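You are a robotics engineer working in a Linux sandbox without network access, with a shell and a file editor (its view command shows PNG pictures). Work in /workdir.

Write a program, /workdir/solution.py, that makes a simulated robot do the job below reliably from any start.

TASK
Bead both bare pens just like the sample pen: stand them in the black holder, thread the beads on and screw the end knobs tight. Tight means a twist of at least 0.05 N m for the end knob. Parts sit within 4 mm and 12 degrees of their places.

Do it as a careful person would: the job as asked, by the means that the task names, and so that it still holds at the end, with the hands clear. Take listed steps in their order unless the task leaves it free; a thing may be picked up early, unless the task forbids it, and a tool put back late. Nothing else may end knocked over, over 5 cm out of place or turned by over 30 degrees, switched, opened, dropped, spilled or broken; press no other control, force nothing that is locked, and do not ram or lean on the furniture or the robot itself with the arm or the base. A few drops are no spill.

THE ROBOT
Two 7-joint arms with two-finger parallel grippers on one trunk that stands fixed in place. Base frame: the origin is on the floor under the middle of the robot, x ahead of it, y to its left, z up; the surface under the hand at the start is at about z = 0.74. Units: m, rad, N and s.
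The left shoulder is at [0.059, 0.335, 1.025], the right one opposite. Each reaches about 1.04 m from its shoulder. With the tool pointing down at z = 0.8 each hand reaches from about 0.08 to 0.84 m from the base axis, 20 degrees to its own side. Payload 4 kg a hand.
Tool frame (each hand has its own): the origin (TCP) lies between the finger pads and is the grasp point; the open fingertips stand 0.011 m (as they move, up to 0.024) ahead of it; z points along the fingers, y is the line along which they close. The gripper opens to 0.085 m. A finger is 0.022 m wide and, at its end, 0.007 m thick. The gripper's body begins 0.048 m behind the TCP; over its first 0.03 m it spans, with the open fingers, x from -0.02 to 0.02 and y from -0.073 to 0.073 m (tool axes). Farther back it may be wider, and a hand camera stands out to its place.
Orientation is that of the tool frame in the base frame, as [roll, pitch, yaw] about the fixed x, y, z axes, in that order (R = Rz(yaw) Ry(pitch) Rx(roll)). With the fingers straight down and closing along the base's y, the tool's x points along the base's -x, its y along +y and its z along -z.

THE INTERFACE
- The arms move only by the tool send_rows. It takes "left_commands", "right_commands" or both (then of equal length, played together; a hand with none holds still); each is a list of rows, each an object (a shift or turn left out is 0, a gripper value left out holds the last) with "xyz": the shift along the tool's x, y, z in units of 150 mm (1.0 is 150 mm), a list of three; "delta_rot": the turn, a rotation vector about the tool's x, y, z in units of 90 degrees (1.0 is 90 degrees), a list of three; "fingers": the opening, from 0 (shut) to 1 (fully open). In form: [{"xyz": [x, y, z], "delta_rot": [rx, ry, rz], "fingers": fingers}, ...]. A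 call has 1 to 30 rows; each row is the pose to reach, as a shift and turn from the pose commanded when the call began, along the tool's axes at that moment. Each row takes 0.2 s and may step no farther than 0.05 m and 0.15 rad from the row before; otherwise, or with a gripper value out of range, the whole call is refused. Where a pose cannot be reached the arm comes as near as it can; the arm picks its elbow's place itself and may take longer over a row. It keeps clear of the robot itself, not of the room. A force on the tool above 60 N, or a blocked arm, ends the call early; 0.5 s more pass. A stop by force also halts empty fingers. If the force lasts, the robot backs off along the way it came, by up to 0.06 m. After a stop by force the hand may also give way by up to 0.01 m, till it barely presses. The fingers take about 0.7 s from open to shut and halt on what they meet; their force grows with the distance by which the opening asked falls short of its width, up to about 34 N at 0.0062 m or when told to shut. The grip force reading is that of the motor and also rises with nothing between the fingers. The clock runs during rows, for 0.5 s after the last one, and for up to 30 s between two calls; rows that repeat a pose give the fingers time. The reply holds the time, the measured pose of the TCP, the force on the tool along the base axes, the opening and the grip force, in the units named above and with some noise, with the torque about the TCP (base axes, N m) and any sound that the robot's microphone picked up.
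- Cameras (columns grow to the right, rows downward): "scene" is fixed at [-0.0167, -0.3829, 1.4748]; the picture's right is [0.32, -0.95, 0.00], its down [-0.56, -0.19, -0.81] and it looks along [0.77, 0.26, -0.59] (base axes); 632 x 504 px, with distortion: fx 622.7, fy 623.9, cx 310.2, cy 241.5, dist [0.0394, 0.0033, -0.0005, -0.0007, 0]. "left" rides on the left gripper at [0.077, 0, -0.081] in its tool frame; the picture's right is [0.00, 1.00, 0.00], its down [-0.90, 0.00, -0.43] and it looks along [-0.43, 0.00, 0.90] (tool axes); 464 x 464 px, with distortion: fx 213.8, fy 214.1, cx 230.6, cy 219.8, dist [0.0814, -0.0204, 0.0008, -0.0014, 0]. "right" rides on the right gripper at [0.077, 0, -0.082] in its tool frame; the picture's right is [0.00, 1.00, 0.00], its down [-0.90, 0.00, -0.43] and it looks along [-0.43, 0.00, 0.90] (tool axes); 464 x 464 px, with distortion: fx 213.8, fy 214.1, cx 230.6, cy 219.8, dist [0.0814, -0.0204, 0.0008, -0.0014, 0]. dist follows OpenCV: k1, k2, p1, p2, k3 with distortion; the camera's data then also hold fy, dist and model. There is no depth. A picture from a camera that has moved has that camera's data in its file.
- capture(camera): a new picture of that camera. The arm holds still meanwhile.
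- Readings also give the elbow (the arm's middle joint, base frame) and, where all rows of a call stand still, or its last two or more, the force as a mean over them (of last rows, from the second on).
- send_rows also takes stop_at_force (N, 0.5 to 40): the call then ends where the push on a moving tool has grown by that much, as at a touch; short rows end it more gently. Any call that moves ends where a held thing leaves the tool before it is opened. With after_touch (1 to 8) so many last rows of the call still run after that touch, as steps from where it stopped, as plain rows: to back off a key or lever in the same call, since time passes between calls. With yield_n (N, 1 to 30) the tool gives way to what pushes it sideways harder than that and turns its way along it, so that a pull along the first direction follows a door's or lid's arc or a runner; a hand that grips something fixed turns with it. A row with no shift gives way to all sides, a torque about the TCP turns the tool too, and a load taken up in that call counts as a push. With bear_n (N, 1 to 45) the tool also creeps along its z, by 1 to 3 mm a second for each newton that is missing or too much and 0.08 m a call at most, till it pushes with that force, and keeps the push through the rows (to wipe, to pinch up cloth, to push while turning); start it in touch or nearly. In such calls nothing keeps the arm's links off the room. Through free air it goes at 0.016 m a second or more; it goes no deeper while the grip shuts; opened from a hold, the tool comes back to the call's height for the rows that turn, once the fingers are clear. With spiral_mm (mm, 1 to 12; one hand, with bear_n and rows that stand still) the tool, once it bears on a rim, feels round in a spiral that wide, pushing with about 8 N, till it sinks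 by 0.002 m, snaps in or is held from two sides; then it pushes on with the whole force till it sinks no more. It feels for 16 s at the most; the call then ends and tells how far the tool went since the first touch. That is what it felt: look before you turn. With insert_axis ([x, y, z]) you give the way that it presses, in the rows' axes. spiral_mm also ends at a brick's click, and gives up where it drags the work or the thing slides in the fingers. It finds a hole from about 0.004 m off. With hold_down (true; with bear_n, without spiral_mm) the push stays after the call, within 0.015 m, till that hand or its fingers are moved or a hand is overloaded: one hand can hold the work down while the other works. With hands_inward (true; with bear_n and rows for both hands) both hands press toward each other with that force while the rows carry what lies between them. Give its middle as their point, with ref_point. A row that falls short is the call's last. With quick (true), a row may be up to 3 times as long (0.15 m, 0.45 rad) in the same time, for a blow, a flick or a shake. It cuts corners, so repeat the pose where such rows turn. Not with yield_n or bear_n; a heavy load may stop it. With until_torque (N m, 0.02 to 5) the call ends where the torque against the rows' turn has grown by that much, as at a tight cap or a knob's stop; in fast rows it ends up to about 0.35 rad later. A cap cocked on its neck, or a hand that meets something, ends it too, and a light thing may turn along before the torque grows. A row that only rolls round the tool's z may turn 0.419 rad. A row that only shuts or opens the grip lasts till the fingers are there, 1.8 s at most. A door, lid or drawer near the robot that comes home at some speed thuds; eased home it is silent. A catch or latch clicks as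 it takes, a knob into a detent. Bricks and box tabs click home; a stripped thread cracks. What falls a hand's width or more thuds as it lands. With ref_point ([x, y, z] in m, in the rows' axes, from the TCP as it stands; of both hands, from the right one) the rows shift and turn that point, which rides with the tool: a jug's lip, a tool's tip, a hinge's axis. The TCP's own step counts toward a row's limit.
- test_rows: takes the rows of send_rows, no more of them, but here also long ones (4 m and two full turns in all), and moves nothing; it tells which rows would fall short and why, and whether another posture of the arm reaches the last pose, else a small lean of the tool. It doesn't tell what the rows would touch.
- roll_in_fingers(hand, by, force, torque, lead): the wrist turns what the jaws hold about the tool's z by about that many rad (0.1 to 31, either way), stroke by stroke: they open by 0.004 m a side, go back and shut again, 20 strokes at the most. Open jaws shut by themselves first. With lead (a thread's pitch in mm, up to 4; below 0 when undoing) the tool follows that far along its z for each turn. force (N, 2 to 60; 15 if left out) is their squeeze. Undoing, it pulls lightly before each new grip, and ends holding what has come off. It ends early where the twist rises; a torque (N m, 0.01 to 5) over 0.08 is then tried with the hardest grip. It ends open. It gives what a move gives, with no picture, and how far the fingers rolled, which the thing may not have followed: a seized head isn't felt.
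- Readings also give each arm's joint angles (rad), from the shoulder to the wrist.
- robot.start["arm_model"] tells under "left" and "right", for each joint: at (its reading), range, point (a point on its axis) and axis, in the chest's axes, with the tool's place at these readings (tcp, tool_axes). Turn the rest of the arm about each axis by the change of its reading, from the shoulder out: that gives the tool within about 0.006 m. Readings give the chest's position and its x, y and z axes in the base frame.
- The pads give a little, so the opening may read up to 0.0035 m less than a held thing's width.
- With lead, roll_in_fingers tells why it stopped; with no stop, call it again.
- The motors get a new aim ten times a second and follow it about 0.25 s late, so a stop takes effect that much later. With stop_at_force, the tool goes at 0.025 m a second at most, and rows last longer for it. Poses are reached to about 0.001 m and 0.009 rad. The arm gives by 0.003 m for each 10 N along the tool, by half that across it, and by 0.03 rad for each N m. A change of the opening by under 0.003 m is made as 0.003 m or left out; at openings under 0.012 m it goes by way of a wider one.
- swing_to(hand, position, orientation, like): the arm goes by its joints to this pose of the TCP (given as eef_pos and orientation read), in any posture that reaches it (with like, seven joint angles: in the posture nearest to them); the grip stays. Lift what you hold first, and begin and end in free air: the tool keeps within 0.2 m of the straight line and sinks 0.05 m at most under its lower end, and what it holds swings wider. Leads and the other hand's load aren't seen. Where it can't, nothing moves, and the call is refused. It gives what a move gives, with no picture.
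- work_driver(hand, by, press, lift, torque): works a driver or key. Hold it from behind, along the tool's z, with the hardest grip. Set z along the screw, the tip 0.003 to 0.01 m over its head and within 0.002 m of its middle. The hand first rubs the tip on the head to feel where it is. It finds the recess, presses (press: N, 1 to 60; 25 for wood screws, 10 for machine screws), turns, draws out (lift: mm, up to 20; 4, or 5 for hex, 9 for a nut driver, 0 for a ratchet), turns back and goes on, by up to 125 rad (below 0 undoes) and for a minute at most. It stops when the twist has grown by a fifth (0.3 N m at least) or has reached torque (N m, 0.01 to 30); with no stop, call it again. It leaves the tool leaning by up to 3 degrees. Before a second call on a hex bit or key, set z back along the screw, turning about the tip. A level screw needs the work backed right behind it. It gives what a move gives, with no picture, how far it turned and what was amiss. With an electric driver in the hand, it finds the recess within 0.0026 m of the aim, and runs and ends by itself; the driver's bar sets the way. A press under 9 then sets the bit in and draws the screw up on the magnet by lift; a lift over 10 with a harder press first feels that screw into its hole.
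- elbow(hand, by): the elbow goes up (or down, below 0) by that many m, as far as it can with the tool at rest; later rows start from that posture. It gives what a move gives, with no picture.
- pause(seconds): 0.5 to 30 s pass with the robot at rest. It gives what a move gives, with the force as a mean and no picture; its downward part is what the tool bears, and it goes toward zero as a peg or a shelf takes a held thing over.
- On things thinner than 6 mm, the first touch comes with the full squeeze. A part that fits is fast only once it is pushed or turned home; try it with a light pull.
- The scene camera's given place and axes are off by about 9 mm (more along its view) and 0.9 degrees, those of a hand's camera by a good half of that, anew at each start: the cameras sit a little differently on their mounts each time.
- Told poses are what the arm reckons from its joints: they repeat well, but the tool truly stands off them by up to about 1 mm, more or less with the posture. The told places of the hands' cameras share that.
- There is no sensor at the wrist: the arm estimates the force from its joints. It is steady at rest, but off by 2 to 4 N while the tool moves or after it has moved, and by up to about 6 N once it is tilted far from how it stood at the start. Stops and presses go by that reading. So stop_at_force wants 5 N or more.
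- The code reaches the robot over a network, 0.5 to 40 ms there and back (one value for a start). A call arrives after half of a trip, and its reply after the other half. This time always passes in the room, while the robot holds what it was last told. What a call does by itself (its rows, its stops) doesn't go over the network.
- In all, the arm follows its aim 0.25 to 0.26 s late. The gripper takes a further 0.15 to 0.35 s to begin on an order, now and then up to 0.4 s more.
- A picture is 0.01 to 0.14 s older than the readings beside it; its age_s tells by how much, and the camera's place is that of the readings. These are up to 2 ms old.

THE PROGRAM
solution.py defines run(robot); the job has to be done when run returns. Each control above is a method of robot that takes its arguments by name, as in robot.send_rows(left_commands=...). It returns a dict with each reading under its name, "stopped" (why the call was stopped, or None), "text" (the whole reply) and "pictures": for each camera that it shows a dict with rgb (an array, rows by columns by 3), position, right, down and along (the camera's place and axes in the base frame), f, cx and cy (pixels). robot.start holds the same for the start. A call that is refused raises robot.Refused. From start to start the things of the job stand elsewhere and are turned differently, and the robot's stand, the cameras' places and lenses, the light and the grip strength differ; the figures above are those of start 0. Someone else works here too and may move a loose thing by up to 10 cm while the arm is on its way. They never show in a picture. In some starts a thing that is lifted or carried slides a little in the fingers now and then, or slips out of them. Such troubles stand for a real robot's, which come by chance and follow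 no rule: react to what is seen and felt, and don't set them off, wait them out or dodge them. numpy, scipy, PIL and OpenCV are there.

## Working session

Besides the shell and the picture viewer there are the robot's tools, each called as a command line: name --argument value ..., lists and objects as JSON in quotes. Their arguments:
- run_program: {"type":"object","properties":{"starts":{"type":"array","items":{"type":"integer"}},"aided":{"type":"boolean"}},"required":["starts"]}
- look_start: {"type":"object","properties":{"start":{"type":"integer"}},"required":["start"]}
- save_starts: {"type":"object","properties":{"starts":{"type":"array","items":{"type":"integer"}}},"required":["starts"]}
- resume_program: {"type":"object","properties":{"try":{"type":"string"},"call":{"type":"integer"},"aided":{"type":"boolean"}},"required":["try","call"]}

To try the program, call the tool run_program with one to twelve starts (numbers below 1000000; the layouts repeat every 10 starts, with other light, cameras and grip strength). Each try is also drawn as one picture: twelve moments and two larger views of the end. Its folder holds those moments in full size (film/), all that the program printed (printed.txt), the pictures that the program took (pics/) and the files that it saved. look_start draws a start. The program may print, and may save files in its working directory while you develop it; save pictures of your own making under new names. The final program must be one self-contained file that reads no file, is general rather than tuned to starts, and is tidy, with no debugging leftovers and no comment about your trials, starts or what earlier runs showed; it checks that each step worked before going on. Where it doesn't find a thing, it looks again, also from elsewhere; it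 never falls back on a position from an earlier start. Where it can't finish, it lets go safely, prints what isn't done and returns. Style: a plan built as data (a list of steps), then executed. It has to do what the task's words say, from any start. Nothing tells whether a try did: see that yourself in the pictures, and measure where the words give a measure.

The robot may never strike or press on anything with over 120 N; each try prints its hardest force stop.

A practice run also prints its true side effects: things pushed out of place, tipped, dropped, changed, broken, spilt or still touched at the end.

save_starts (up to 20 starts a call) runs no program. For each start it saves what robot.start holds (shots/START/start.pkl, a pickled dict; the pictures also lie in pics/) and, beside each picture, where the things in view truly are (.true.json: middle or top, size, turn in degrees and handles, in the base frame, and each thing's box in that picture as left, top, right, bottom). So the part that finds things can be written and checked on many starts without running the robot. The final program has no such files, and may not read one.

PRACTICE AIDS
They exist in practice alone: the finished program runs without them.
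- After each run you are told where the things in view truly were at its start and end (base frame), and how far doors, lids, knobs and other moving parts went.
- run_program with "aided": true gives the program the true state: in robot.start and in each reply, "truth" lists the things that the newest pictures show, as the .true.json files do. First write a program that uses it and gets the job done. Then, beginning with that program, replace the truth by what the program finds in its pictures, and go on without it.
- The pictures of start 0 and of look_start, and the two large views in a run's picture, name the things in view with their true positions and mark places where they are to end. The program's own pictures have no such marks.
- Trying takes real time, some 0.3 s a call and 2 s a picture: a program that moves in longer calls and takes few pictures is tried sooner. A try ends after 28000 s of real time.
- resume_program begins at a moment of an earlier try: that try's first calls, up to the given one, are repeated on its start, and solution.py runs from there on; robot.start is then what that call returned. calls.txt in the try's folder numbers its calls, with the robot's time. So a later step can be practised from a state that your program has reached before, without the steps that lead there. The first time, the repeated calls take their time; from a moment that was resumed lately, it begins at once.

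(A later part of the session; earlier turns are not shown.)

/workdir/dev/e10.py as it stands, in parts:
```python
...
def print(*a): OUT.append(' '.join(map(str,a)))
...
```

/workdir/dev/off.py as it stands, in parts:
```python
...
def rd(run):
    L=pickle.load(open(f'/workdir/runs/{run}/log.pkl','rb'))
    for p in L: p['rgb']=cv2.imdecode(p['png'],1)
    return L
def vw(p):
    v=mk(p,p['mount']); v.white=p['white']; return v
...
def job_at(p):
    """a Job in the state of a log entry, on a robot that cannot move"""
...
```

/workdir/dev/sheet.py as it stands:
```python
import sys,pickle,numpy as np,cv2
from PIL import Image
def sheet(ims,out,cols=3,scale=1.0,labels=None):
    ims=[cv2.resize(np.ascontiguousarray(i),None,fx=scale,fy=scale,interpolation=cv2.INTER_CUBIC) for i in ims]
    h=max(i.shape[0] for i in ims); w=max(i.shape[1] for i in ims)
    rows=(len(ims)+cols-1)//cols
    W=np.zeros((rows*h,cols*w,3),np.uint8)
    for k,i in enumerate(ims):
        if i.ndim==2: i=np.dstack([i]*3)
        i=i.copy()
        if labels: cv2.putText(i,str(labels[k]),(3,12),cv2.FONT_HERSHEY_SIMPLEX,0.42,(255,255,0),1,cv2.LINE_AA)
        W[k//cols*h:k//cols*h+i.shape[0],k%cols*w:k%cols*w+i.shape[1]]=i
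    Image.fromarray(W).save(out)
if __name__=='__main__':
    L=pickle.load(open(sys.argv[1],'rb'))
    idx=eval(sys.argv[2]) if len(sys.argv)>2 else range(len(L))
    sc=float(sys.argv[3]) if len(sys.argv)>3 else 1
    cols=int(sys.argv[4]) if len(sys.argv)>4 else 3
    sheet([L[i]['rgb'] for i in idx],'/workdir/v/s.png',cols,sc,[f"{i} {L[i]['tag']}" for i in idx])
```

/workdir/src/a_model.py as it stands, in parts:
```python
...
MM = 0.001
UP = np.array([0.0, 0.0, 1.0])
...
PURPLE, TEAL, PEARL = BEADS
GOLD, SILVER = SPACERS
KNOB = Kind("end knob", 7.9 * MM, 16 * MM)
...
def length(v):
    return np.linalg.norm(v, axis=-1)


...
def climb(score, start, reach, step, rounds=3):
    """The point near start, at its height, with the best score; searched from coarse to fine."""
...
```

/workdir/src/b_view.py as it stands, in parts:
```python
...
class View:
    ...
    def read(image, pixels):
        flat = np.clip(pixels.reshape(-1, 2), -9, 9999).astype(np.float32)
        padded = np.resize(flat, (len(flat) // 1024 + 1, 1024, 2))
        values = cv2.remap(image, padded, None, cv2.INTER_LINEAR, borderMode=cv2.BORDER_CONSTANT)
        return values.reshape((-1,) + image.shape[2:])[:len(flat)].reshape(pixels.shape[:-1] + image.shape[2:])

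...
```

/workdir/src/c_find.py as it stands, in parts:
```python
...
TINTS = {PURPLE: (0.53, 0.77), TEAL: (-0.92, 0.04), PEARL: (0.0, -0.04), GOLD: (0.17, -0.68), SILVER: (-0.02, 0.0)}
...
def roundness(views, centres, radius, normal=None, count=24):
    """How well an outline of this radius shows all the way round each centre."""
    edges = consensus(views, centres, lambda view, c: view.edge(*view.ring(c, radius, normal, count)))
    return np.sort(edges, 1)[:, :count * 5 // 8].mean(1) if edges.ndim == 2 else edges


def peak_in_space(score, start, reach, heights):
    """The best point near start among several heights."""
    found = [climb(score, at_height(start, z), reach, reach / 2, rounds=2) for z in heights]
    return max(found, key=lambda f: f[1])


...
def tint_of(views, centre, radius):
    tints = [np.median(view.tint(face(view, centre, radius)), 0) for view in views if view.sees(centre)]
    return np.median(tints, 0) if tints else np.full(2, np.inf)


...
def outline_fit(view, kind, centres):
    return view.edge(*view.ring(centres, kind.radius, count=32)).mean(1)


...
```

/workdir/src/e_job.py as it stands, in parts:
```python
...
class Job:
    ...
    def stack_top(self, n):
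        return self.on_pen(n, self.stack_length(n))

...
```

View /workdir/v/s.png

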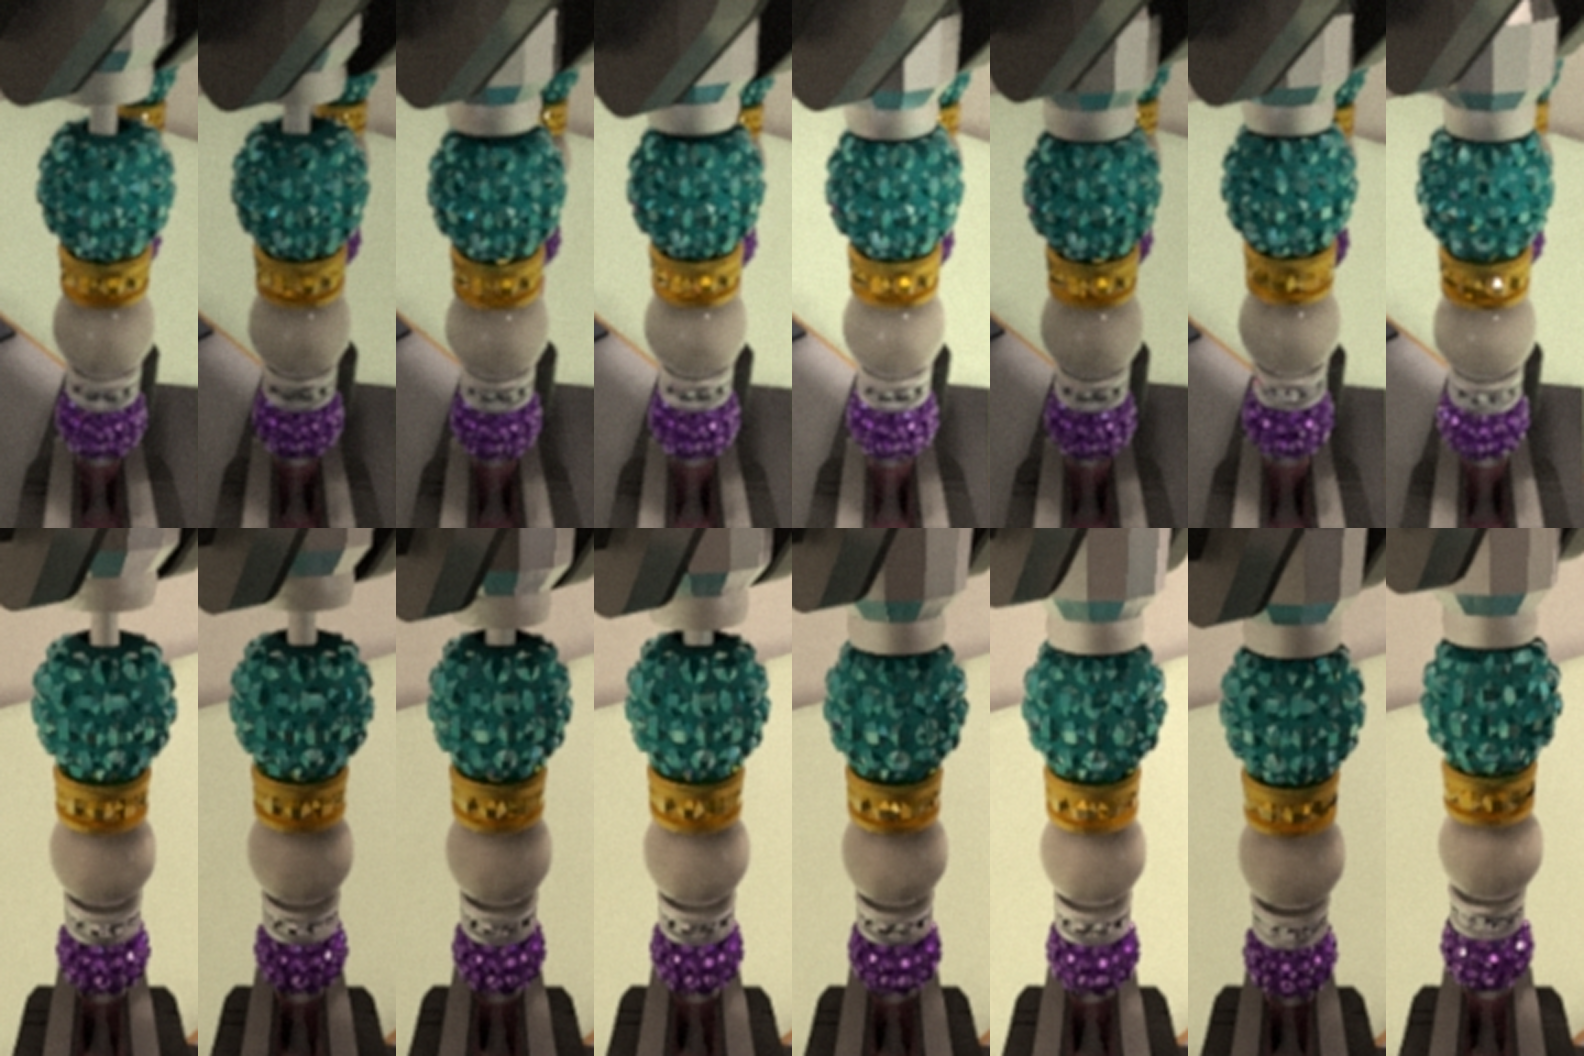

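```bash
cd /workdir; cat > dev/t24.py <<'E'
exec(open('/workdir/dev/off.py').read())
L=rd('024_start9')
for n,(a,b) in enumerate(((153,180),(198,248))):
    for i in range(b-7,b):
        p=L[i]; s=p['state']; h=p['cam']; o='left' if h=='right' else 'right'; j=job_at(p)
        tr=[(t['name'][:4],t['yaw'],t['centre'][2]) for t in s['truth'] if length((np.array(t['centre'])-j.sockets[n])[:2])<.01 and t['name'][:4] in('bare','end ','teal')]
        print(i,s[h+'_wrist_torque'],s[h+'_ft_force'],s[o+'_wrist_torque'],s[o+'_ft_force'],tr)
order=[PURPLE,SILVER,PEARL,GOLD,TEAL,KNOB]
for run in ('023_start0','024_start0','024_start9'):
  L=rd(run); grp=[]
  for i,p in enumerate(L):
    if 'carries/look_at_pen/look' in p['tag']:
        grp.append(vw(p))
        if len(grp)==2:
            j=job_at(p); n=int(np.argmin([length((s-np.mean([v.position for v in grp],0))[:2])+(len(q.stack)==0) for s,q in zip(j.sockets,j.pens)]))
            n=int(len(j.pens[1].stack) in (1,2,3,4) or (len(j.pens[1].stack)==5 and len(j.pens[0].stack)==5) or len(j.pens[1].stack)==6)
            kind=j.pens[n].stack[-1]; c=j.stack_top(n)-kind.height/2*UP+(5.5*MM*UP if kind is KNOB else 0)
            q,fit=peak_in_space(lambda c: roundness(grp,c,max(kind.radius,KNOB.radius)),c,3*MM,c[2]+np.array([-1,0,1])*MM)
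            o,of=climb(lambda c: np.mean([outline_fit(v,kind,c) for v in grp],0),c,3*MM,.75*MM)
            print(run,i,n,kind.name[:6],f"round {fit:.2f} out {of:.2f} tint {length(tint_of(grp,c,kind.height/3)-TINTS.get(kind,TINTS[SILVER])):.2f}",(q-c)/MM); grp=[]
E
python3 dev/t24.py
```

```text
173 [-0.14, 0.16, -0.35] [-0.7, 1.6, 1.0] [0.61, 0.19, -0.26] [0.3, -9.2, 0.8] [('bare', 40.0, 0.83), ('teal', -123.0, 0.89), ('end ', -127.0, 0.907)]
174 [-0.25, 0.32, -0.39] [-1.1, 1.4, 2.0] [0.62, 0.23, -0.24] [1.1, -8.4, 0.3] [('bare', 40.0, 0.83), ('teal', -123.0, 0.89), ('end ', 142.0, 0.906)]
175 [-0.24, 0.35, 0.07] [1.8, 0.6, -0.5] [0.62, 0.32, -0.23] [-0.9, -7.9, 1.6] [('bare', 41.0, 0.829), ('teal', -122.0, 0.889), ('end ', 60.0, 0.906)]
176 [-0.1, 0.07, -0.29] [-1.2, 0.0, 1.1] [0.63, 0.28, -0.26] [1.0, -7.1, 0.8] [('bare', 41.0, 0.829), ('teal', -122.0, 0.89), ('end ', -30.0, 0.906)]
177 [-0.16, 0.48, -0.17] [0.6, 0.9, 1.3] [0.57, 0.22, -0.27] [-0.3, -7.3, 2.7] [('bare', 41.0, 0.829), ('teal', -123.0, 0.889), ('end ', -111.0, 0.905)]
178 [0.03, 0.24, -0.32] [-0.4, 0.4, 1.8] [0.67, -0.05, 0.18] [-0.4, -4.6, 0.7] [('bare', 20.0, 0.829), ('teal', -144.0, 0.889), ('end ', 168.0, 0.906)]
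179 [0.19, 0.27, -0.4] [1.8, -2.4, 0.5] [0.59, 0.41, -0.1] [0.7, -4.3, 0.8] [('bare', -64.0, 0.829), ('teal', 132.0, 0.889), ('end ', 81.0, 0.905)]
241 [0.07, 0.31, 0.31] [2.3, -5.7, -0.8] [-0.01, 0.28, -0.26] [0.7, 0.5, 0.0] [('bare', -38.0, 0.829), ('teal', 167.0, 0.889), ('end ', 154.0, 0.906)]
242 [0.29, 0.38, 0.44] [1.9, -5.9, 0.5] [-0.09, -0.01, -0.44] [0.4, 2.4, -0.3] [('bare', -38.0, 0.829), ('teal', 167.0, 0.889), ('end ', 104.0, 0.905)]
243 [0.09, 0.35, 0.34] [0.6, -5.2, -0.1] [-0.02, 0.15, -0.29] [-0.4, -0.5, -0.2] [('bare', -38.0, 0.829), ('teal', 166.0, 0.889), ('end ', 60.0, 0.906)]
244 [0.07, 0.22, 0.41] [1.3, -5.7, -0.8] [0.09, 0.03, -0.29] [-1.0, 0.7, 0.5] [('bare', -39.0, 0.829), ('teal', 166.0, 0.889), ('end ', 11.0, 0.905)]
245 [0.16, 0.26, 0.23] [1.3, -4.6, -0.4] [0.16, 0.09, -0.24] [1.5, -0.8, 2.2] [('bare', -39.0, 0.829), ('teal', 165.0, 0.889), ('end ', -17.0, 0.905)]
246 [0.06, 0.33, 0.13] [2.5, -5.5, 0.1] [0.05, 0.14, -0.19] [-1.7, 1.8, 0.2] [('bare', -56.0, 0.83), ('teal', 149.0, 0.89), ('end ', -62.0, 0.906)]
247 [0.01, 0.28, 0.28] [2.2, -5.3, -0.9] [0.27, 0.18, -0.05] [-0.8, -1.4, 3.7] [('bare', -91.0, 0.829), ('teal', 113.0, 0.889), ('end ', -100.0, 0.905)]
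023_start0 48 0 purple round 0.22 out 0.39 tint 0.04 [ 1.  -0.5  1. ]
023_start0 57 0 silver round 0.04 out 0.08 tint 0.14 [-4.5 -4.5  0. ]
023_start0 76 0 pearl  round 0.02 out 0.12 tint 0.05 [ 2.5 -2.   1. ]
023_start0 85 0 gold s round 0.06 out 0.17 tint 0.59 [-3. -3.  1.]
023_start0 99 0 teal b round 0.02 out 0.11 tint 0.90 [ 4.5 -1.5 -1. ]
023_start0 113 1 purple round 0.09 out 0.17 tint 1.03 [-4.   2.5 -1. ]
023_start0 133 1 silver round 0.03 out 0.13 tint 0.08 [-3.   1.5  0. ]
023_start0 142 1 pearl  round 0.00 out 0.10 tint 0.10 [2.  4.5 1. ]
024_start0 47 0 purple round 0.22 out 0.40 tint 0.04 [0.  0.5 0. ]
024_start0 56 0 silver round 0.26 out 0.36 tint 0.03 [-2.5 -0.5  0. ]
024_start0 65 0 pearl  round 0.25 out 0.37 tint 0.04 [0. 0. 1.]
024_start0 74 0 gold s round 0.43 out 0.56 tint 0.10 [-0.5  0.5  0. ]
024_start0 83 0 teal b round 0.22 out 0.35 tint 0.05 [ 0.5 -1.   1. ]
024_start0 92 1 purple round 0.20 out 0.36 tint 0.05 [0. 0. 1.]
024_start0 101 1 silver round 0.26 out 0.36 tint 0.03 [ 1. -1.  1.]
024_start0 110 1 pearl  round 0.20 out 0.31 tint 0.03 [0.  1.5 1. ]
024_start0 119 1 gold s round 0.45 out 0.53 tint 0.13 [-0.5 -0.5  1. ]
024_start0 128 1 teal b round 0.22 out 0.37 tint 0.05 [-0.5  0.  -1. ]
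024_start0 147 0 end kn round 0.00 out 0.06 tint 0.15 [-2.5  1.5 -1. ]
024_start9 50 0 purple round 0.18 out 0.32 tint 0.05 [-2.5  2.5  1. ]
024_start9 59 0 silver round 0.27 out 0.37 tint 0.04 [-1.5  0.5  0. ]
024_start9 68 0 pearl  round 0.19 out 0.32 tint 0.04 [0. 0. 1.]
024_start9 77 0 gold s round 0.42 out 0.56 tint 0.12 [0. 0. 1.]
024_start9 86 0 teal b round 0.26 out 0.39 tint 0.04 [0.  1.5 1. ]
024_start9 95 1 purple round 0.27 out 0.43 tint 0.02 [-0.5 -0.5  0. ]
024_start9 104 1 silver round 0.23 out 0.34 tint 0.04 [-1. -1.  0.]
024_start9 113 1 pearl  round 0.19 out 0.30 tint 0.04 [1.5 0.  1. ]
024_start9 122 1 gold s round 0.44 out 0.59 tint 0.11 [0. 0. 1.]
024_start9 131 1 teal b round 0.29 out 0.46 tint 0.05 [1.5 1.  0. ]
024_start9 150 0 end kn round 0.19 out 0.30 tint 0.02 [-0.5  0.5  1. ]
024_start9 195 1 end kn round 0.22 out 0.34 tint 0.03 [-2.   2.5  1. ]
```

```bash
cd /workdir; ls; wc -l src/*; cat build.sh; cat src/a_model.py
```

```text
build.sh
dev
pics
runs
shots
solution.py
src
start0
v
   289 src/a_model.py
   223 src/b_view.py
   394 src/c_find.py
   176 src/d_arm.py
   845 src/e_job.py
    62 src/f_plan.py
    50 src/z_dev.py
  2039 total
#!/bin/sh
# ./build.sh [extra dev files]   |   ./build.sh final
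cd /workdir
if [ "$1" = final ]; then cat src/[a-y]_*.py | grep -v '^ *note(' > solution.py; else cat src/[a-z]_*.py "$@" > solution.py; fi
python3 -c "import ast;ast.parse(open('solution.py').read())" && wc -l solution.py
"""Beads two bare pens like the sample pen.

The job is a list of steps (see make_plan). Every step finds what it needs in the hand cameras,
acts, checks the result and tries again where the check fails. Lengths are in metres, angles in
degrees unless a name says otherwise.
"""
import itertools
from dataclasses import dataclass, field
from functools import lru_cache

import cv2
import numpy as np
from scipy import ndimage, optimize
from scipy.spatial.transform import Rotation

MM = 0.001
UP = np.array([0.0, 0.0, 1.0])

# ---------------------------------------------------------------- shapes of the equipment
# Heights are in the base frame; outlines (x0, x1, y0, y1) are in the frame of the work board.

TABLE_Z, BOARD_Z, PLATE_Z, PEG_Z, PIN_Z = 0.740, 0.748, 0.753, 0.757, 0.763
BOARD = (-0.135, 0.135, -0.260, 0.260)
PEG_PLATES = [(-0.113, 0.037, 0.112, 0.246), (-0.113, 0.037, -0.246, -0.112)]
REST_PLATE = (-0.112, -0.022, -0.048, 0.082)
SAMPLE_PLATE = (0.070, 0.127, 0.122, 0.220)
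DARK_PLATES = PEG_PLATES + [REST_PLATE, SAMPLE_PLATE]
SIGN, SIGN_Z = (0.076, 0.088, 0.133, 0.209), 0.792
SAMPLE_STAND = (0.070, 0.125, 0.128, 0.214)
CRADLES = [(x - 0.011, x + 0.011, y - 0.004, y + 0.004) for x in (-0.094, -0.039) for y in (0.004, 0.053)]
CRADLE_Z = 0.774
PEGS = [(x, s * y) for s in (1, -1) for x in (-0.095, -0.038, 0.019) for y in (0.130, 0.179, 0.228)]
PEG_RADIUS = 6 * MM
WALL_ROOM = 0.54  # How far to the left of the board's middle the arms keep clear of the wall and its door handle.
SAMPLE = (0.105, 0.171)
SAMPLE_COLLAR_Z = 0.832

HOLDER_HALF, HOLDER_PLATE = (0.065, 0.035), 6 * MM
SOCKET_OFFSET, SOCKET_RADIUS, SOCKET_BORE, SOCKET_HEIGHT, SOCKET_DEPTH = 0.040, 0.0125, 0.0066, 0.044, 0.038

# Distances along a pen from its writing tip.
PEN_CONE, PEN_BARREL, PEN_COLLAR, PEN_LENGTH = 0.012, 0.075, 0.078, 0.150
PEN_RADIUS, ROD_RADIUS, HOLE_RADIUS = 6 * MM, 1.5 * MM, 2.25 * MM


@dataclass(frozen=True)
class Kind:
    name: str
    radius: float
    height: float


BEADS = [Kind(name, 8.9 * MM, 16 * MM) for name in ("purple bead", "teal bead", "pearl bead")]
SPACERS = [Kind(name, 7.4 * MM, 8 * MM) for name in ("gold spacer", "silver spacer")]
PURPLE, TEAL, PEARL = BEADS
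GOLD, SILVER = SPACERS
KNOB = Kind("end knob", 7.9 * MM, 16 * MM)
OTHER = Kind("other thing", 9 * MM, 16 * MM)


class Trouble(Exception):
    """Something did not work out; the step in hand may be tried again."""


# ---------------------------------------------------------------- geometry

def unit(v):
    v = np.asarray(v, float)
    return v / np.maximum(np.linalg.norm(v, axis=-1, keepdims=True), 1e-12)


def length(v):
    return np.linalg.norm(v, axis=-1)


def turn(axis, degrees):
    c, s = np.cos(np.radians(degrees)), np.sin(np.radians(degrees))
    i, j = {"x": (1, 2), "y": (2, 0), "z": (0, 1)}[axis]
    matrix = np.eye(3)
    matrix[i, i], matrix[i, j], matrix[j, i], matrix[j, j] = c, -s, s, c
    return matrix


def heading(degrees):
    a = np.radians(degrees)
    return np.stack([np.cos(a), np.sin(a), np.zeros_like(a)], -1)


def slanting(azimuth, elevation):
    return np.cos(np.radians(elevation)) * heading(azimuth) + np.sin(np.radians(elevation)) * UP


def bearing(v):
    return float(np.degrees(np.arctan2(v[1], v[0])))


def wrapped(degrees):
    return (degrees + 180) % 360 - 180


def attitude(azimuth, tilt):
    """Tool axes with the camera on the side of the azimuth and the fingers tilted toward it."""
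    return turn("z", azimuth) @ turn("y", -tilt) @ np.diag([1.0, -1.0, -1.0])


def rotvec(matrix):
    return Rotation.from_matrix(matrix).as_rotvec()


def rotation(vector):
    return Rotation.from_rotvec(vector).as_matrix()


def at_height(point, z):
    return np.array([point[0], point[1], z])


def across(direction):
    """Two unit vectors at right angles to each direction."""
    u = unit(np.cross(direction, [0.6, 0.8, 0.001]))
    return u, np.cross(unit(direction), u)


def square_grid(reach, step):
    ticks = np.arange(-round(reach / step), round(reach / step) + 1) * step
    return np.array([(x, y, 0.0) for x in ticks for y in ticks])


def climb(score, start, reach, step, rounds=3):
    """The point near start, at its height, with the best score; searched from coarse to fine."""
    best, value = np.array(start, float), 0.0
    for _ in range(rounds):
        points = best + square_grid(reach, step)
        values = score(points)
        best, value = points[np.argmax(values)], float(np.max(values))
        reach, step = step, step / 3
    return best, value


@dataclass
class Frame:
    """An upright frame that stands somewhere on the floor plan."""
    origin: np.ndarray
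    yaw: float

    def to_base(self, points):
        return np.asarray(points, float) @ turn("z", self.yaw).T + at_height(self.origin, 0)

    def to_local(self, points):
        return (np.asarray(points, float) - at_height(self.origin, 0)) @ turn("z", self.yaw)

    def prism(self, outline, top):
        x0, x1, y0, y1 = outline
        x, y, _ = self.to_base([(x0 + x1) / 2, (y0 + y1) / 2, 0])
        return (x, y, (x1 - x0) / 2, (y1 - y0) / 2, 0.0, np.radians(self.yaw), top)


def post(centre, radius, top):
    return (centre[0], centre[1], 0.0, 0.0, radius, 0.0, top)


def inside(points, outline, margin=0.0):
    x0, x1, y0, y1 = outline
    x, y = points[..., 0], points[..., 1]
    return (x > x0 - margin) & (x < x1 + margin) & (y > y0 - margin) & (y < y1 + margin)


def gaps(points, prisms):
    """Sideways and upward distance from each point (rows) to each upright prism (columns)."""
    x, y, half_x, half_y, radius, yaw, top = np.asarray(prisms).T
    dx, dy = points[:, :1] - x, points[:, 1:2] - y
    u = np.abs(dx * np.cos(yaw) + dy * np.sin(yaw)) - half_x
    v = np.abs(dy * np.cos(yaw) - dx * np.sin(yaw)) - half_y
    sideways = np.hypot(np.maximum(u, 0), np.maximum(v, 0)) + np.minimum(np.maximum(u, v), 0) - radius
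    return sideways, points[:, 2:] - top


def clearance(points, prisms):
    sideways, upward = gaps(points, prisms)
    outside = np.hypot(np.maximum(sideways, 0), np.maximum(upward, 0))
    return float(np.min(outside + np.minimum(np.maximum(sideways, upward), 0), initial=np.inf))


# ---------------------------------------------------------------- the hand and the arm

CAMERA = np.array([0.077, 0.0, -0.081])
FULL_OPENING = 0.085
PAD_HALF = 0.011
# The edges of a fully open fingertip that its camera sees against the room (tool axes, mm).
FINGER_OUTLINE = [((8.5, 44.8, 11), (8.5, 47.8, 11)), ((6, 42.8, 11.3), (-6, 42.8, 11.3)),
                  ((-11.2, 42.8, 6), (-11.2, 42.8, -14)), ((10.6, 49.4, 7), (10.6, 49.4, 1))]
SHOULDER = np.array([0.06, 0.335, 1.025])
UPPER_ARM, FOREARM, HAND = 0.4208, 0.3143, 0.3095
JOINT_LIMITS = np.degrees([3.054, 2.199, 3.054, 2.53, 3.054, 2.042, 3.054])


def fingertip(width):
    """How far the fingertips stand ahead of the TCP at this opening."""
    return float(np.interp(width, [0, 0.02, 0.035, 0.06, 0.085], [0.024, 0.0238, 0.023, 0.0187, 0.011]))


@lru_cache(maxsize=64)
def hand_solids(width):
    """The hand as convex solids, each given by two rectangles (half x, y0, y1, z) in tool axes."""
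    half, tip = width / 2, fingertip(width)
    elbow_y, elbow_z = 0.061 + 0.14 * width, -0.070 - 0.25 * width
    finger = [((PAD_HALF, half, half + 0.0075, tip), (PAD_HALF, half, half + 0.0085, tip - 0.041)),
              ((0.014, half, half + 0.027, tip - 0.043), (0.015, half, half + 0.031, tip - 0.058)),
              ((0.017, half, half + 0.031, tip - 0.058), (0.019, 0.010, elbow_y, elbow_z))]
    solids = [[(sx * x, side * y, z) for x, y0, y1, z in solid for sx in (-1, 1) for y in (y0, y1)]
              for side in (-1, 1) for solid in finger]
    blocks = [(-0.020, 0.020, 0.035, -0.048, -0.100), (-0.036, 0.036, 0.036, -0.100, -0.310),
              (-0.052, -0.028, 0.016, -0.085, -0.120), (0.038, 0.094, 0.013, -0.087, -0.120),
              (0.035, 0.078, 0.046, -0.140, -0.162)]
    solids += [[(x, y, z) for z in (z0, z1) for x in (x0, x1) for y in (-y1, y1)] for x0, x1, y1, z0, z1 in blocks]
    return np.array(solids)


@lru_cache(maxsize=None)
def hand_points(width):
    """Points on the hand's skin in tool axes: close ones on the pads, sparse ones on the rest."""
    clouds = []
    for index, corners in enumerate(hand_solids(width)):
        corners = corners.reshape(2, 2, 2, 3)
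        step = 0.004 if index in (0, 3) else 0.012
        spans = [length(corners[1, 1, 1] - c) for c in (corners[0, 1, 1], corners[1, 0, 1], corners[1, 1, 0])]
        ticks = [np.linspace(0, 1, int(span / step) + 2) for span in spans]
        weights = [np.stack([1 - t, t], 1) for t in ticks]
        cloud = np.einsum("ia,jb,kc,abcd->ijkd", *weights, corners)
        skin = np.ones(cloud.shape[:3], bool)
        skin[1:-1, 1:-1, 1:-1] = False
        clouds.append(cloud[skin])
    return np.vstack([clouds[0], clouds[3]]), np.vstack([c for i, c in enumerate(clouds) if i not in (0, 3)])


def linkage(joints, side):
    """Elbow, pose of the TCP and Jacobian for joint angles in degrees; side is 1 for the left arm, -1 for the right."""
    frame, place, axes, points = np.eye(3), SHOULDER * [1, side, 1], [], []
    signs, links = (-side, 1, side, 1, side, 1, side), (0, 0, UPPER_ARM, 0, FOREARM, 0, HAND)
    for angle, name, sign, link in zip(joints, "zyzyzyz", signs, links):
        axes.append(sign * frame[:, "xyz".index(name)])
        points.append(place)
        frame = frame @ turn(name, sign * angle)
        place = place + link * frame[:, 2]
    return points[3], (place, frame @ turn("z", 180)), np.hstack([np.cross(axes, place - np.array(points)), axes]).T


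def elbow_track(joints, poses, side):
    """Where the elbow is at each pose after the first, as the arm takes the least joint motion."""
    track = []
    for a, b in zip(poses, poses[1:]):
        half_step = np.r_[b[0] - a[0], rotvec(b[1] @ a[1].T)] / 2
        for _ in range(2):
            jacobian = linkage(joints, side)[2]
            joints = joints + np.degrees(jacobian.T @ np.linalg.solve(jacobian @ jacobian.T + 1e-4 * np.eye(6), half_step))
        track.append(linkage(joints, side)[0])
    return np.array(track)


def posture(position, axes, side):
    """The easiest joint angles for a tool pose and their strain, which is over 1 near a limit."""
    shoulder = SHOULDER * [1, side, 1]
    wrist = position - HAND * axes[:, 2]
    reach, along = length(wrist - shoulder), unit(wrist - shoulder)
    best = (np.inf, None)
    if not 0.27 < reach < UPPER_ARM + FOREARM - 0.008:
        return best
    foot = (UPPER_ARM ** 2 - FOREARM ** 2 + reach ** 2) / (2 * reach)
    above = unit(UP - along * along[2])
    outward = side * np.cross(above, along)
    for swivel in np.radians([-20, 0, 15, 30, 50]):
        offset = np.sqrt(UPPER_ARM ** 2 - foot ** 2) * (np.cos(swivel) * above + np.sin(swivel) * outward)
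        upper = unit(foot * along + offset)
        q1, q2 = bearing(upper), np.degrees(np.arccos(upper[2]))
        frame = turn("z", q1) @ turn("y", q2)
        lower = unit(wrist - shoulder - UPPER_ARM * upper) @ frame
        q3, q4 = bearing(lower), np.degrees(np.arccos(np.clip(lower[2], -1, 1)))
        rest = (frame @ turn("z", q3) @ turn("y", q4)).T @ axes @ turn("z", 180)
        for sign in (1, -1):
            q5, q7 = bearing(sign * rest[:, 2]), bearing(sign * rest[2] * [-1, 1, 1])
            q6 = sign * np.degrees(np.arccos(np.clip(rest[2, 2], -1, 1)))
            q = np.array([-side * q1, q2, side * q3, q4, side * q5, q6, side * q7])
            strain = (0.5 * (swivel - 0.2) ** 2 + (q5 / 150) ** 2 + (q7 / 330) ** 2
                      + np.sum((np.maximum(np.abs(q) - JOINT_LIMITS + 17, 0) / 13) ** 2)
                      + (max(reach - 0.70, 0) / 0.03) ** 2)
            if strain < best[0]:
                best = (strain, q)
    return best
```

```bash
cd /workdir; cat src/b_view.py
```

```text
# ---------------------------------------------------------------- pictures

class View:
    """A picture from a hand camera, with its lens and its place corrected by mount."""

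    def __init__(self, picture, pose, width, mount, white):
        self.rgb = picture["rgb"].astype(np.float32)
        self.grey = np.log(self.rgb.mean(2) + 12)
        self.pose = pose
        self.focal = np.array([picture["f"], picture.get("fy", picture["f"])])
        self.middle = np.array([picture["cx"], picture["cy"]])
        self.lens = picture.get("dist", np.zeros(5))
        u, _, vt = np.linalg.svd(np.array([picture["right"], picture["down"], picture["along"]]).T)
        self.told = np.array(picture["position"], float), u @ vt
        self.remount(mount)
        self.free = self.free_pixels(width)
        self.tensor = self.edge_tensor()
        self.white, self.light = white, np.percentile(self.grey[self.free > 0], 85)

    def remount(self, mount):
        position, axes = self.told
        self.position, self.axes = position + axes @ mount[:3], axes @ rotation(mount[3:])

    def free_pixels(self, width):
        """1 where the picture shows the room, 0 where it shows this hand."""
        free = np.ones(self.grey.shape, np.uint8)
        blend = np.linspace(0, 1, 6)[:, None, None]
        for solid in hand_solids(width)[:7]:
            points = (blend * solid[:4] + (1 - blend) * solid[4:]) @ self.pose[1].T + self.pose[0]
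            hull = cv2.convexHull(np.clip(self.pixel(points.reshape(-1, 3)), -2000, 2000).astype(np.int32))
            cv2.fillConvexPoly(free, hull, 0)
        free[[0, -1]] = free[:, [0, -1]] = 0
        return cv2.erode(free, np.ones((9, 9), np.uint8)).astype(np.float32)

    def edge_tensor(self):
        r, g, b = cv2.split(np.log(cv2.GaussianBlur(self.rgb, (0, 0), 0.6) + 12))
        channels = cv2.merge([(r + g + b) / 3, 1.6 * (r - g), 0.8 * (r + g - 2 * b)])
        dx = cv2.Sobel(channels, cv2.CV_32F, 1, 0, scale=1 / 8)
        dy = cv2.Sobel(channels, cv2.CV_32F, 0, 1, scale=1 / 8)
        return cv2.merge([(dx * dx).sum(2), (dx * dy).sum(2), (dy * dy).sum(2)])

    def pixel(self, points):
        local = (np.asarray(points, float) - self.position) @ self.axes
        depth = np.maximum(local[..., 2], 0.01)
        x, y = local[..., 0] / depth, local[..., 1] / depth
        k1, k2, p1, p2, k3 = self.lens
        r2 = np.minimum(x * x + y * y, 3.0)
        gain = 1 + r2 * (k1 + r2 * (k2 + r2 * k3))
        bent = [x * gain + 2 * p1 * x * y + p2 * (r2 + 2 * x * x), y * gain + p1 * (r2 + 2 * y * y) + 2 * p2 * x * y]
        return np.stack(bent, -1) * self.focal + self.middle

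    @staticmethod
    def read(image, pixels):
        flat = np.clip(pixels.reshape(-1, 2), -9, 9999).astype(np.float32)
        padded = np.resize(flat, (len(flat) // 1024 + 1, 1024, 2))
        values = cv2.remap(image, padded, None, cv2.INTER_LINEAR, borderMode=cv2.BORDER_CONSTANT)
        return values.reshape((-1,) + image.shape[2:])[:len(flat)].reshape(pixels.shape[:-1] + image.shape[2:])

    def colour(self, points):
        return self.read(self.rgb, self.pixel(points))

    def lightness(self, points):
        return self.read(self.grey, self.pixel(points))

    def tint(self, points):
        r, g, b = np.moveaxis(np.log(self.colour(points) + 12), -1, 0)
        return np.stack([r - g, b - g], -1) - self.white

    def darkness(self, points):
        """From 0 to 1: how much darker than the light parts of the picture."""
        return np.clip((self.light - self.lightness(points) - 0.45) / 0.35, 0, 1)

    def roughness(self, points):
        tensor = self.read(self.tensor, self.pixel(points))
        return np.sqrt(tensor[..., 0] + tensor[..., 2])

    def sees(self, points):
        return self.read(self.free, self.pixel(points)) > 0.99

    def edge(self, points, tangents, faint=0.04):
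        """From 0 to 1: how clearly an edge runs through each point along its tangent."""
        pixels = self.pixel(points)
        tx, ty = np.moveaxis(unit(self.pixel(points + 0.2 * MM * tangents) - pixels), -1, 0)
        xx, xy, yy = np.moveaxis(self.read(self.tensor, pixels), -1, 0)
        along = np.sqrt(np.maximum(xx * tx * tx + 2 * xy * tx * ty + yy * ty * ty, 0))
        normal = np.sqrt(np.maximum(xx + yy - along * along, 0))
        return np.maximum(normal - 1.5 * along, 0) / (normal + faint)

    def ring(self, centres, radius, normal=None, count=24):
        """Points and tangents of circles; without a normal, the outlines of balls."""
        centres = np.asarray(centres, float)[..., None, :]
        u, v = across(centres - self.position if normal is None else normal)
        c, s, _ = heading(np.arange(count) * 360 / count).T[..., None]
        return centres + radius * (c * u + s * v), c * v - s * u


# ---------------------------------------------------------------- finding the board, calibrating

def find_board(views):
    """The board's frame from the pattern of its dark plates, and how well that pattern fits."""
    cell = 4 * MM
    cells = np.stack(np.meshgrid(np.arange(0.35, 1.1, cell), np.arange(-0.6, 0.6, cell), [PLATE_Z], indexing="ij"), -1)[:, :, 0]
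    seen = np.array([view.sees(cells) for view in views])
    shades = np.array([view.lightness(cells) for view in views])
    shades -= np.array([np.median(s[m]) for s, m in zip(shades, seen)])[:, None, None]
    plan = ((shades * seen).sum(0) / np.maximum(seen.sum(0), 1)).astype(np.float32)
    ticks = np.arange(-72, 73) * cell
    window = np.stack(np.meshgrid(ticks[20:-20], ticks, [0.0], indexing="ij"), -1)[:, :, 0]
    best = (-1.0, None)
    for yaw in np.arange(-30, 31, 1.5):
        local = window @ turn("z", yaw)
        pattern = np.where(np.any([inside(local, p) for p in DARK_PLATES], 0), -1.0, -0.25 * inside(local, BOARD))
        mask = inside(local, BOARD, 0.02).astype(np.float32)
        fit = np.nan_to_num(cv2.matchTemplate(plan, pattern.astype(np.float32), cv2.TM_CCOEFF_NORMED, mask=mask), posinf=0)
        i, j = np.unravel_index(np.argmax(fit), fit.shape)
        if fit[i, j] > best[0]:
            best = (float(fit[i, j]), Frame(cells[i + window.shape[0] // 2, j + window.shape[1] // 2], yaw))
    return best[1], best[0]


def peg_tops(board):
    return board.to_base([(x, y, PEG_Z) for x, y in PEGS])


def fit_peg(view, centre):
    """The middle of a bare peg's pale top near centre, or None."""
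    spokes = heading(np.arange(32) * 360 / 32)
    radii = PEG_RADIUS + np.linspace(-2.5, 2.5, 21) * MM
    design = np.c_[spokes[:, :2], np.ones(32)]
    for _ in range(3):
        profile = view.colour(centre + spokes[:, None] * radii[:, None]).mean(-1)
        fall = np.maximum(-np.diff(profile), 0) ** 2 + 1e-9
        found = (fall * (radii[1:] + radii[:-1]) / 2).sum(1) / fall.sum(1)
        weights = np.ones(32)
        for _ in range(4):
            circle = np.linalg.lstsq(design * weights[:, None], found * weights, rcond=None)[0]
            misfit = found - design @ circle
            weights = 1 / np.hypot(1, misfit / (0.3 * MM))
        centre = centre + [circle[0], circle[1], 0]
    contrast = np.median(profile[:, 4] / (profile[:, -2] + 1))
    if np.std(misfit) < 0.4 * MM and abs(circle[2] - PEG_RADIUS) < 0.6 * MM and contrast > 1.6:
        return centre
    return None


def sight_pegs(view, board, reach):
    """(index, pixel) of the bare pegs in a view; they may lie up to reach from where board puts them."""
    sightings, pegs = [], peg_tops(board)
    steep = unit(view.position - pegs)[:, 2] > 0.7
    for plate in (np.arange(9), np.arange(9, 18)):
        plate = [i for i in plate if steep[i] and view.sees(view.ring(pegs[i], 0.012, UP)[0]).all()]
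        if len(plate) < 3:
            continue

        def contrast(centres):
            pale, dark = (view.lightness(view.ring(centres, r, UP, 8)[0]) for r in (4 * MM, 9 * MM))
            return (pale - dark).mean(-1)

        shift, _ = climb(lambda shifts: contrast(shifts[:, None] + pegs[plate]).mean(1), np.zeros(3), reach, 1.5 * MM, rounds=2)
        found = [(i, fit_peg(view, climb(contrast, pegs[i] + shift, reach / 4, MM, rounds=1)[0])) for i in plate]
        sightings += [(i, view.pixel(centre)) for i, centre in found if centre is not None]
    return sightings


def sight_fingers(views):
    """(point, pixel) of both fully open fingertips, the point being as in the first view."""
    lightest = np.percentile([view.rgb.mean(2) for view in views], 75, axis=0).astype(np.float32)
    view, sightings = views[0], []
    position, axes = view.pose
    for side in (-1, 1):
        outline = np.array([np.linspace(a, b, 6) for a, b in FINGER_OUTLINE]) * [1, side, 1] * MM @ axes.T + position
        pixels = view.pixel(outline)
        normals = unit(pixels[:, -1:] - pixels[:, :1])[..., ::-1] * [1, -1]
        normals *= np.sign(np.sum((pixels[:, :1] - pixels.mean((0, 1))) * normals, -1, keepdims=True))

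        def contrast(shifts):
            moved = pixels + shifts[:, None, None, :2]
            return (View.read(lightest, moved + normals) - View.read(lightest, moved - normals)).mean((1, 2))

        shift, _ = climb(contrast, np.zeros(3), 30, 1)
        middle = outline.mean((0, 1))
        sightings.append((middle, view.pixel(middle) + shift[:2]))
    return sightings


def calibrate(views, board):
    """Fits the board's frame and each camera's mount to the pegs and the fingertips.

    views holds a list for each hand, taken with the fingers fully open.
    """
    mounts = np.zeros((len(views), 6))
    for reach in (18 * MM, 12 * MM, 3 * MM):
        pegs_seen = [[sight_pegs(view, board, reach) for view in group] for group in views]
        fingers_seen = [sight_fingers(group) for group in views]

        def misfit(x):
            pegs = peg_tops(Frame(x[:2] * MM, x[2])) + x[3] * MM * UP
            errors = [x[3:4] / 2]
            for group, seen, fingers, mount in zip(views, pegs_seen, fingers_seen, x[4:].reshape(-1, 6) * MM):
                for view, sightings in zip(group, seen):
                    view.remount(mount)
                    if sightings:
                        indices, pixels = zip(*sightings)
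                        errors.append(0.5 * (view.pixel(pegs[list(indices)]) - pixels).ravel())
                errors += [4 * (group[0].pixel(point) - pixel) for point, pixel in fingers]
            return np.concatenate(errors)

        start = np.r_[board.origin[:2] / MM, board.yaw, 0, mounts.ravel() / MM]
        fit = optimize.least_squares(misfit, start, loss="soft_l1", f_scale=0.4)
        error = np.median(np.abs(misfit(fit.x)))
        board, mounts = Frame(np.r_[fit.x[:2] * MM, 0], fit.x[2]), fit.x[4:].reshape(-1, 6) * MM
    if error > 0.6 or min(sum(map(len, group)) for group in pegs_seen) < 12:
        raise Trouble("the cameras cannot be calibrated on the pegs")
    return board, mounts


def white_balance(views, board):
    """The tint of the grey board and plates in one camera."""
    local, cells = floor_plan(board, 0.01)
    points = cells[inside(local, BOARD, -0.01)] + BOARD_Z * UP
    return np.median(np.vstack([view.tint(points[view.sees(points)]) for view in views]), 0)
```

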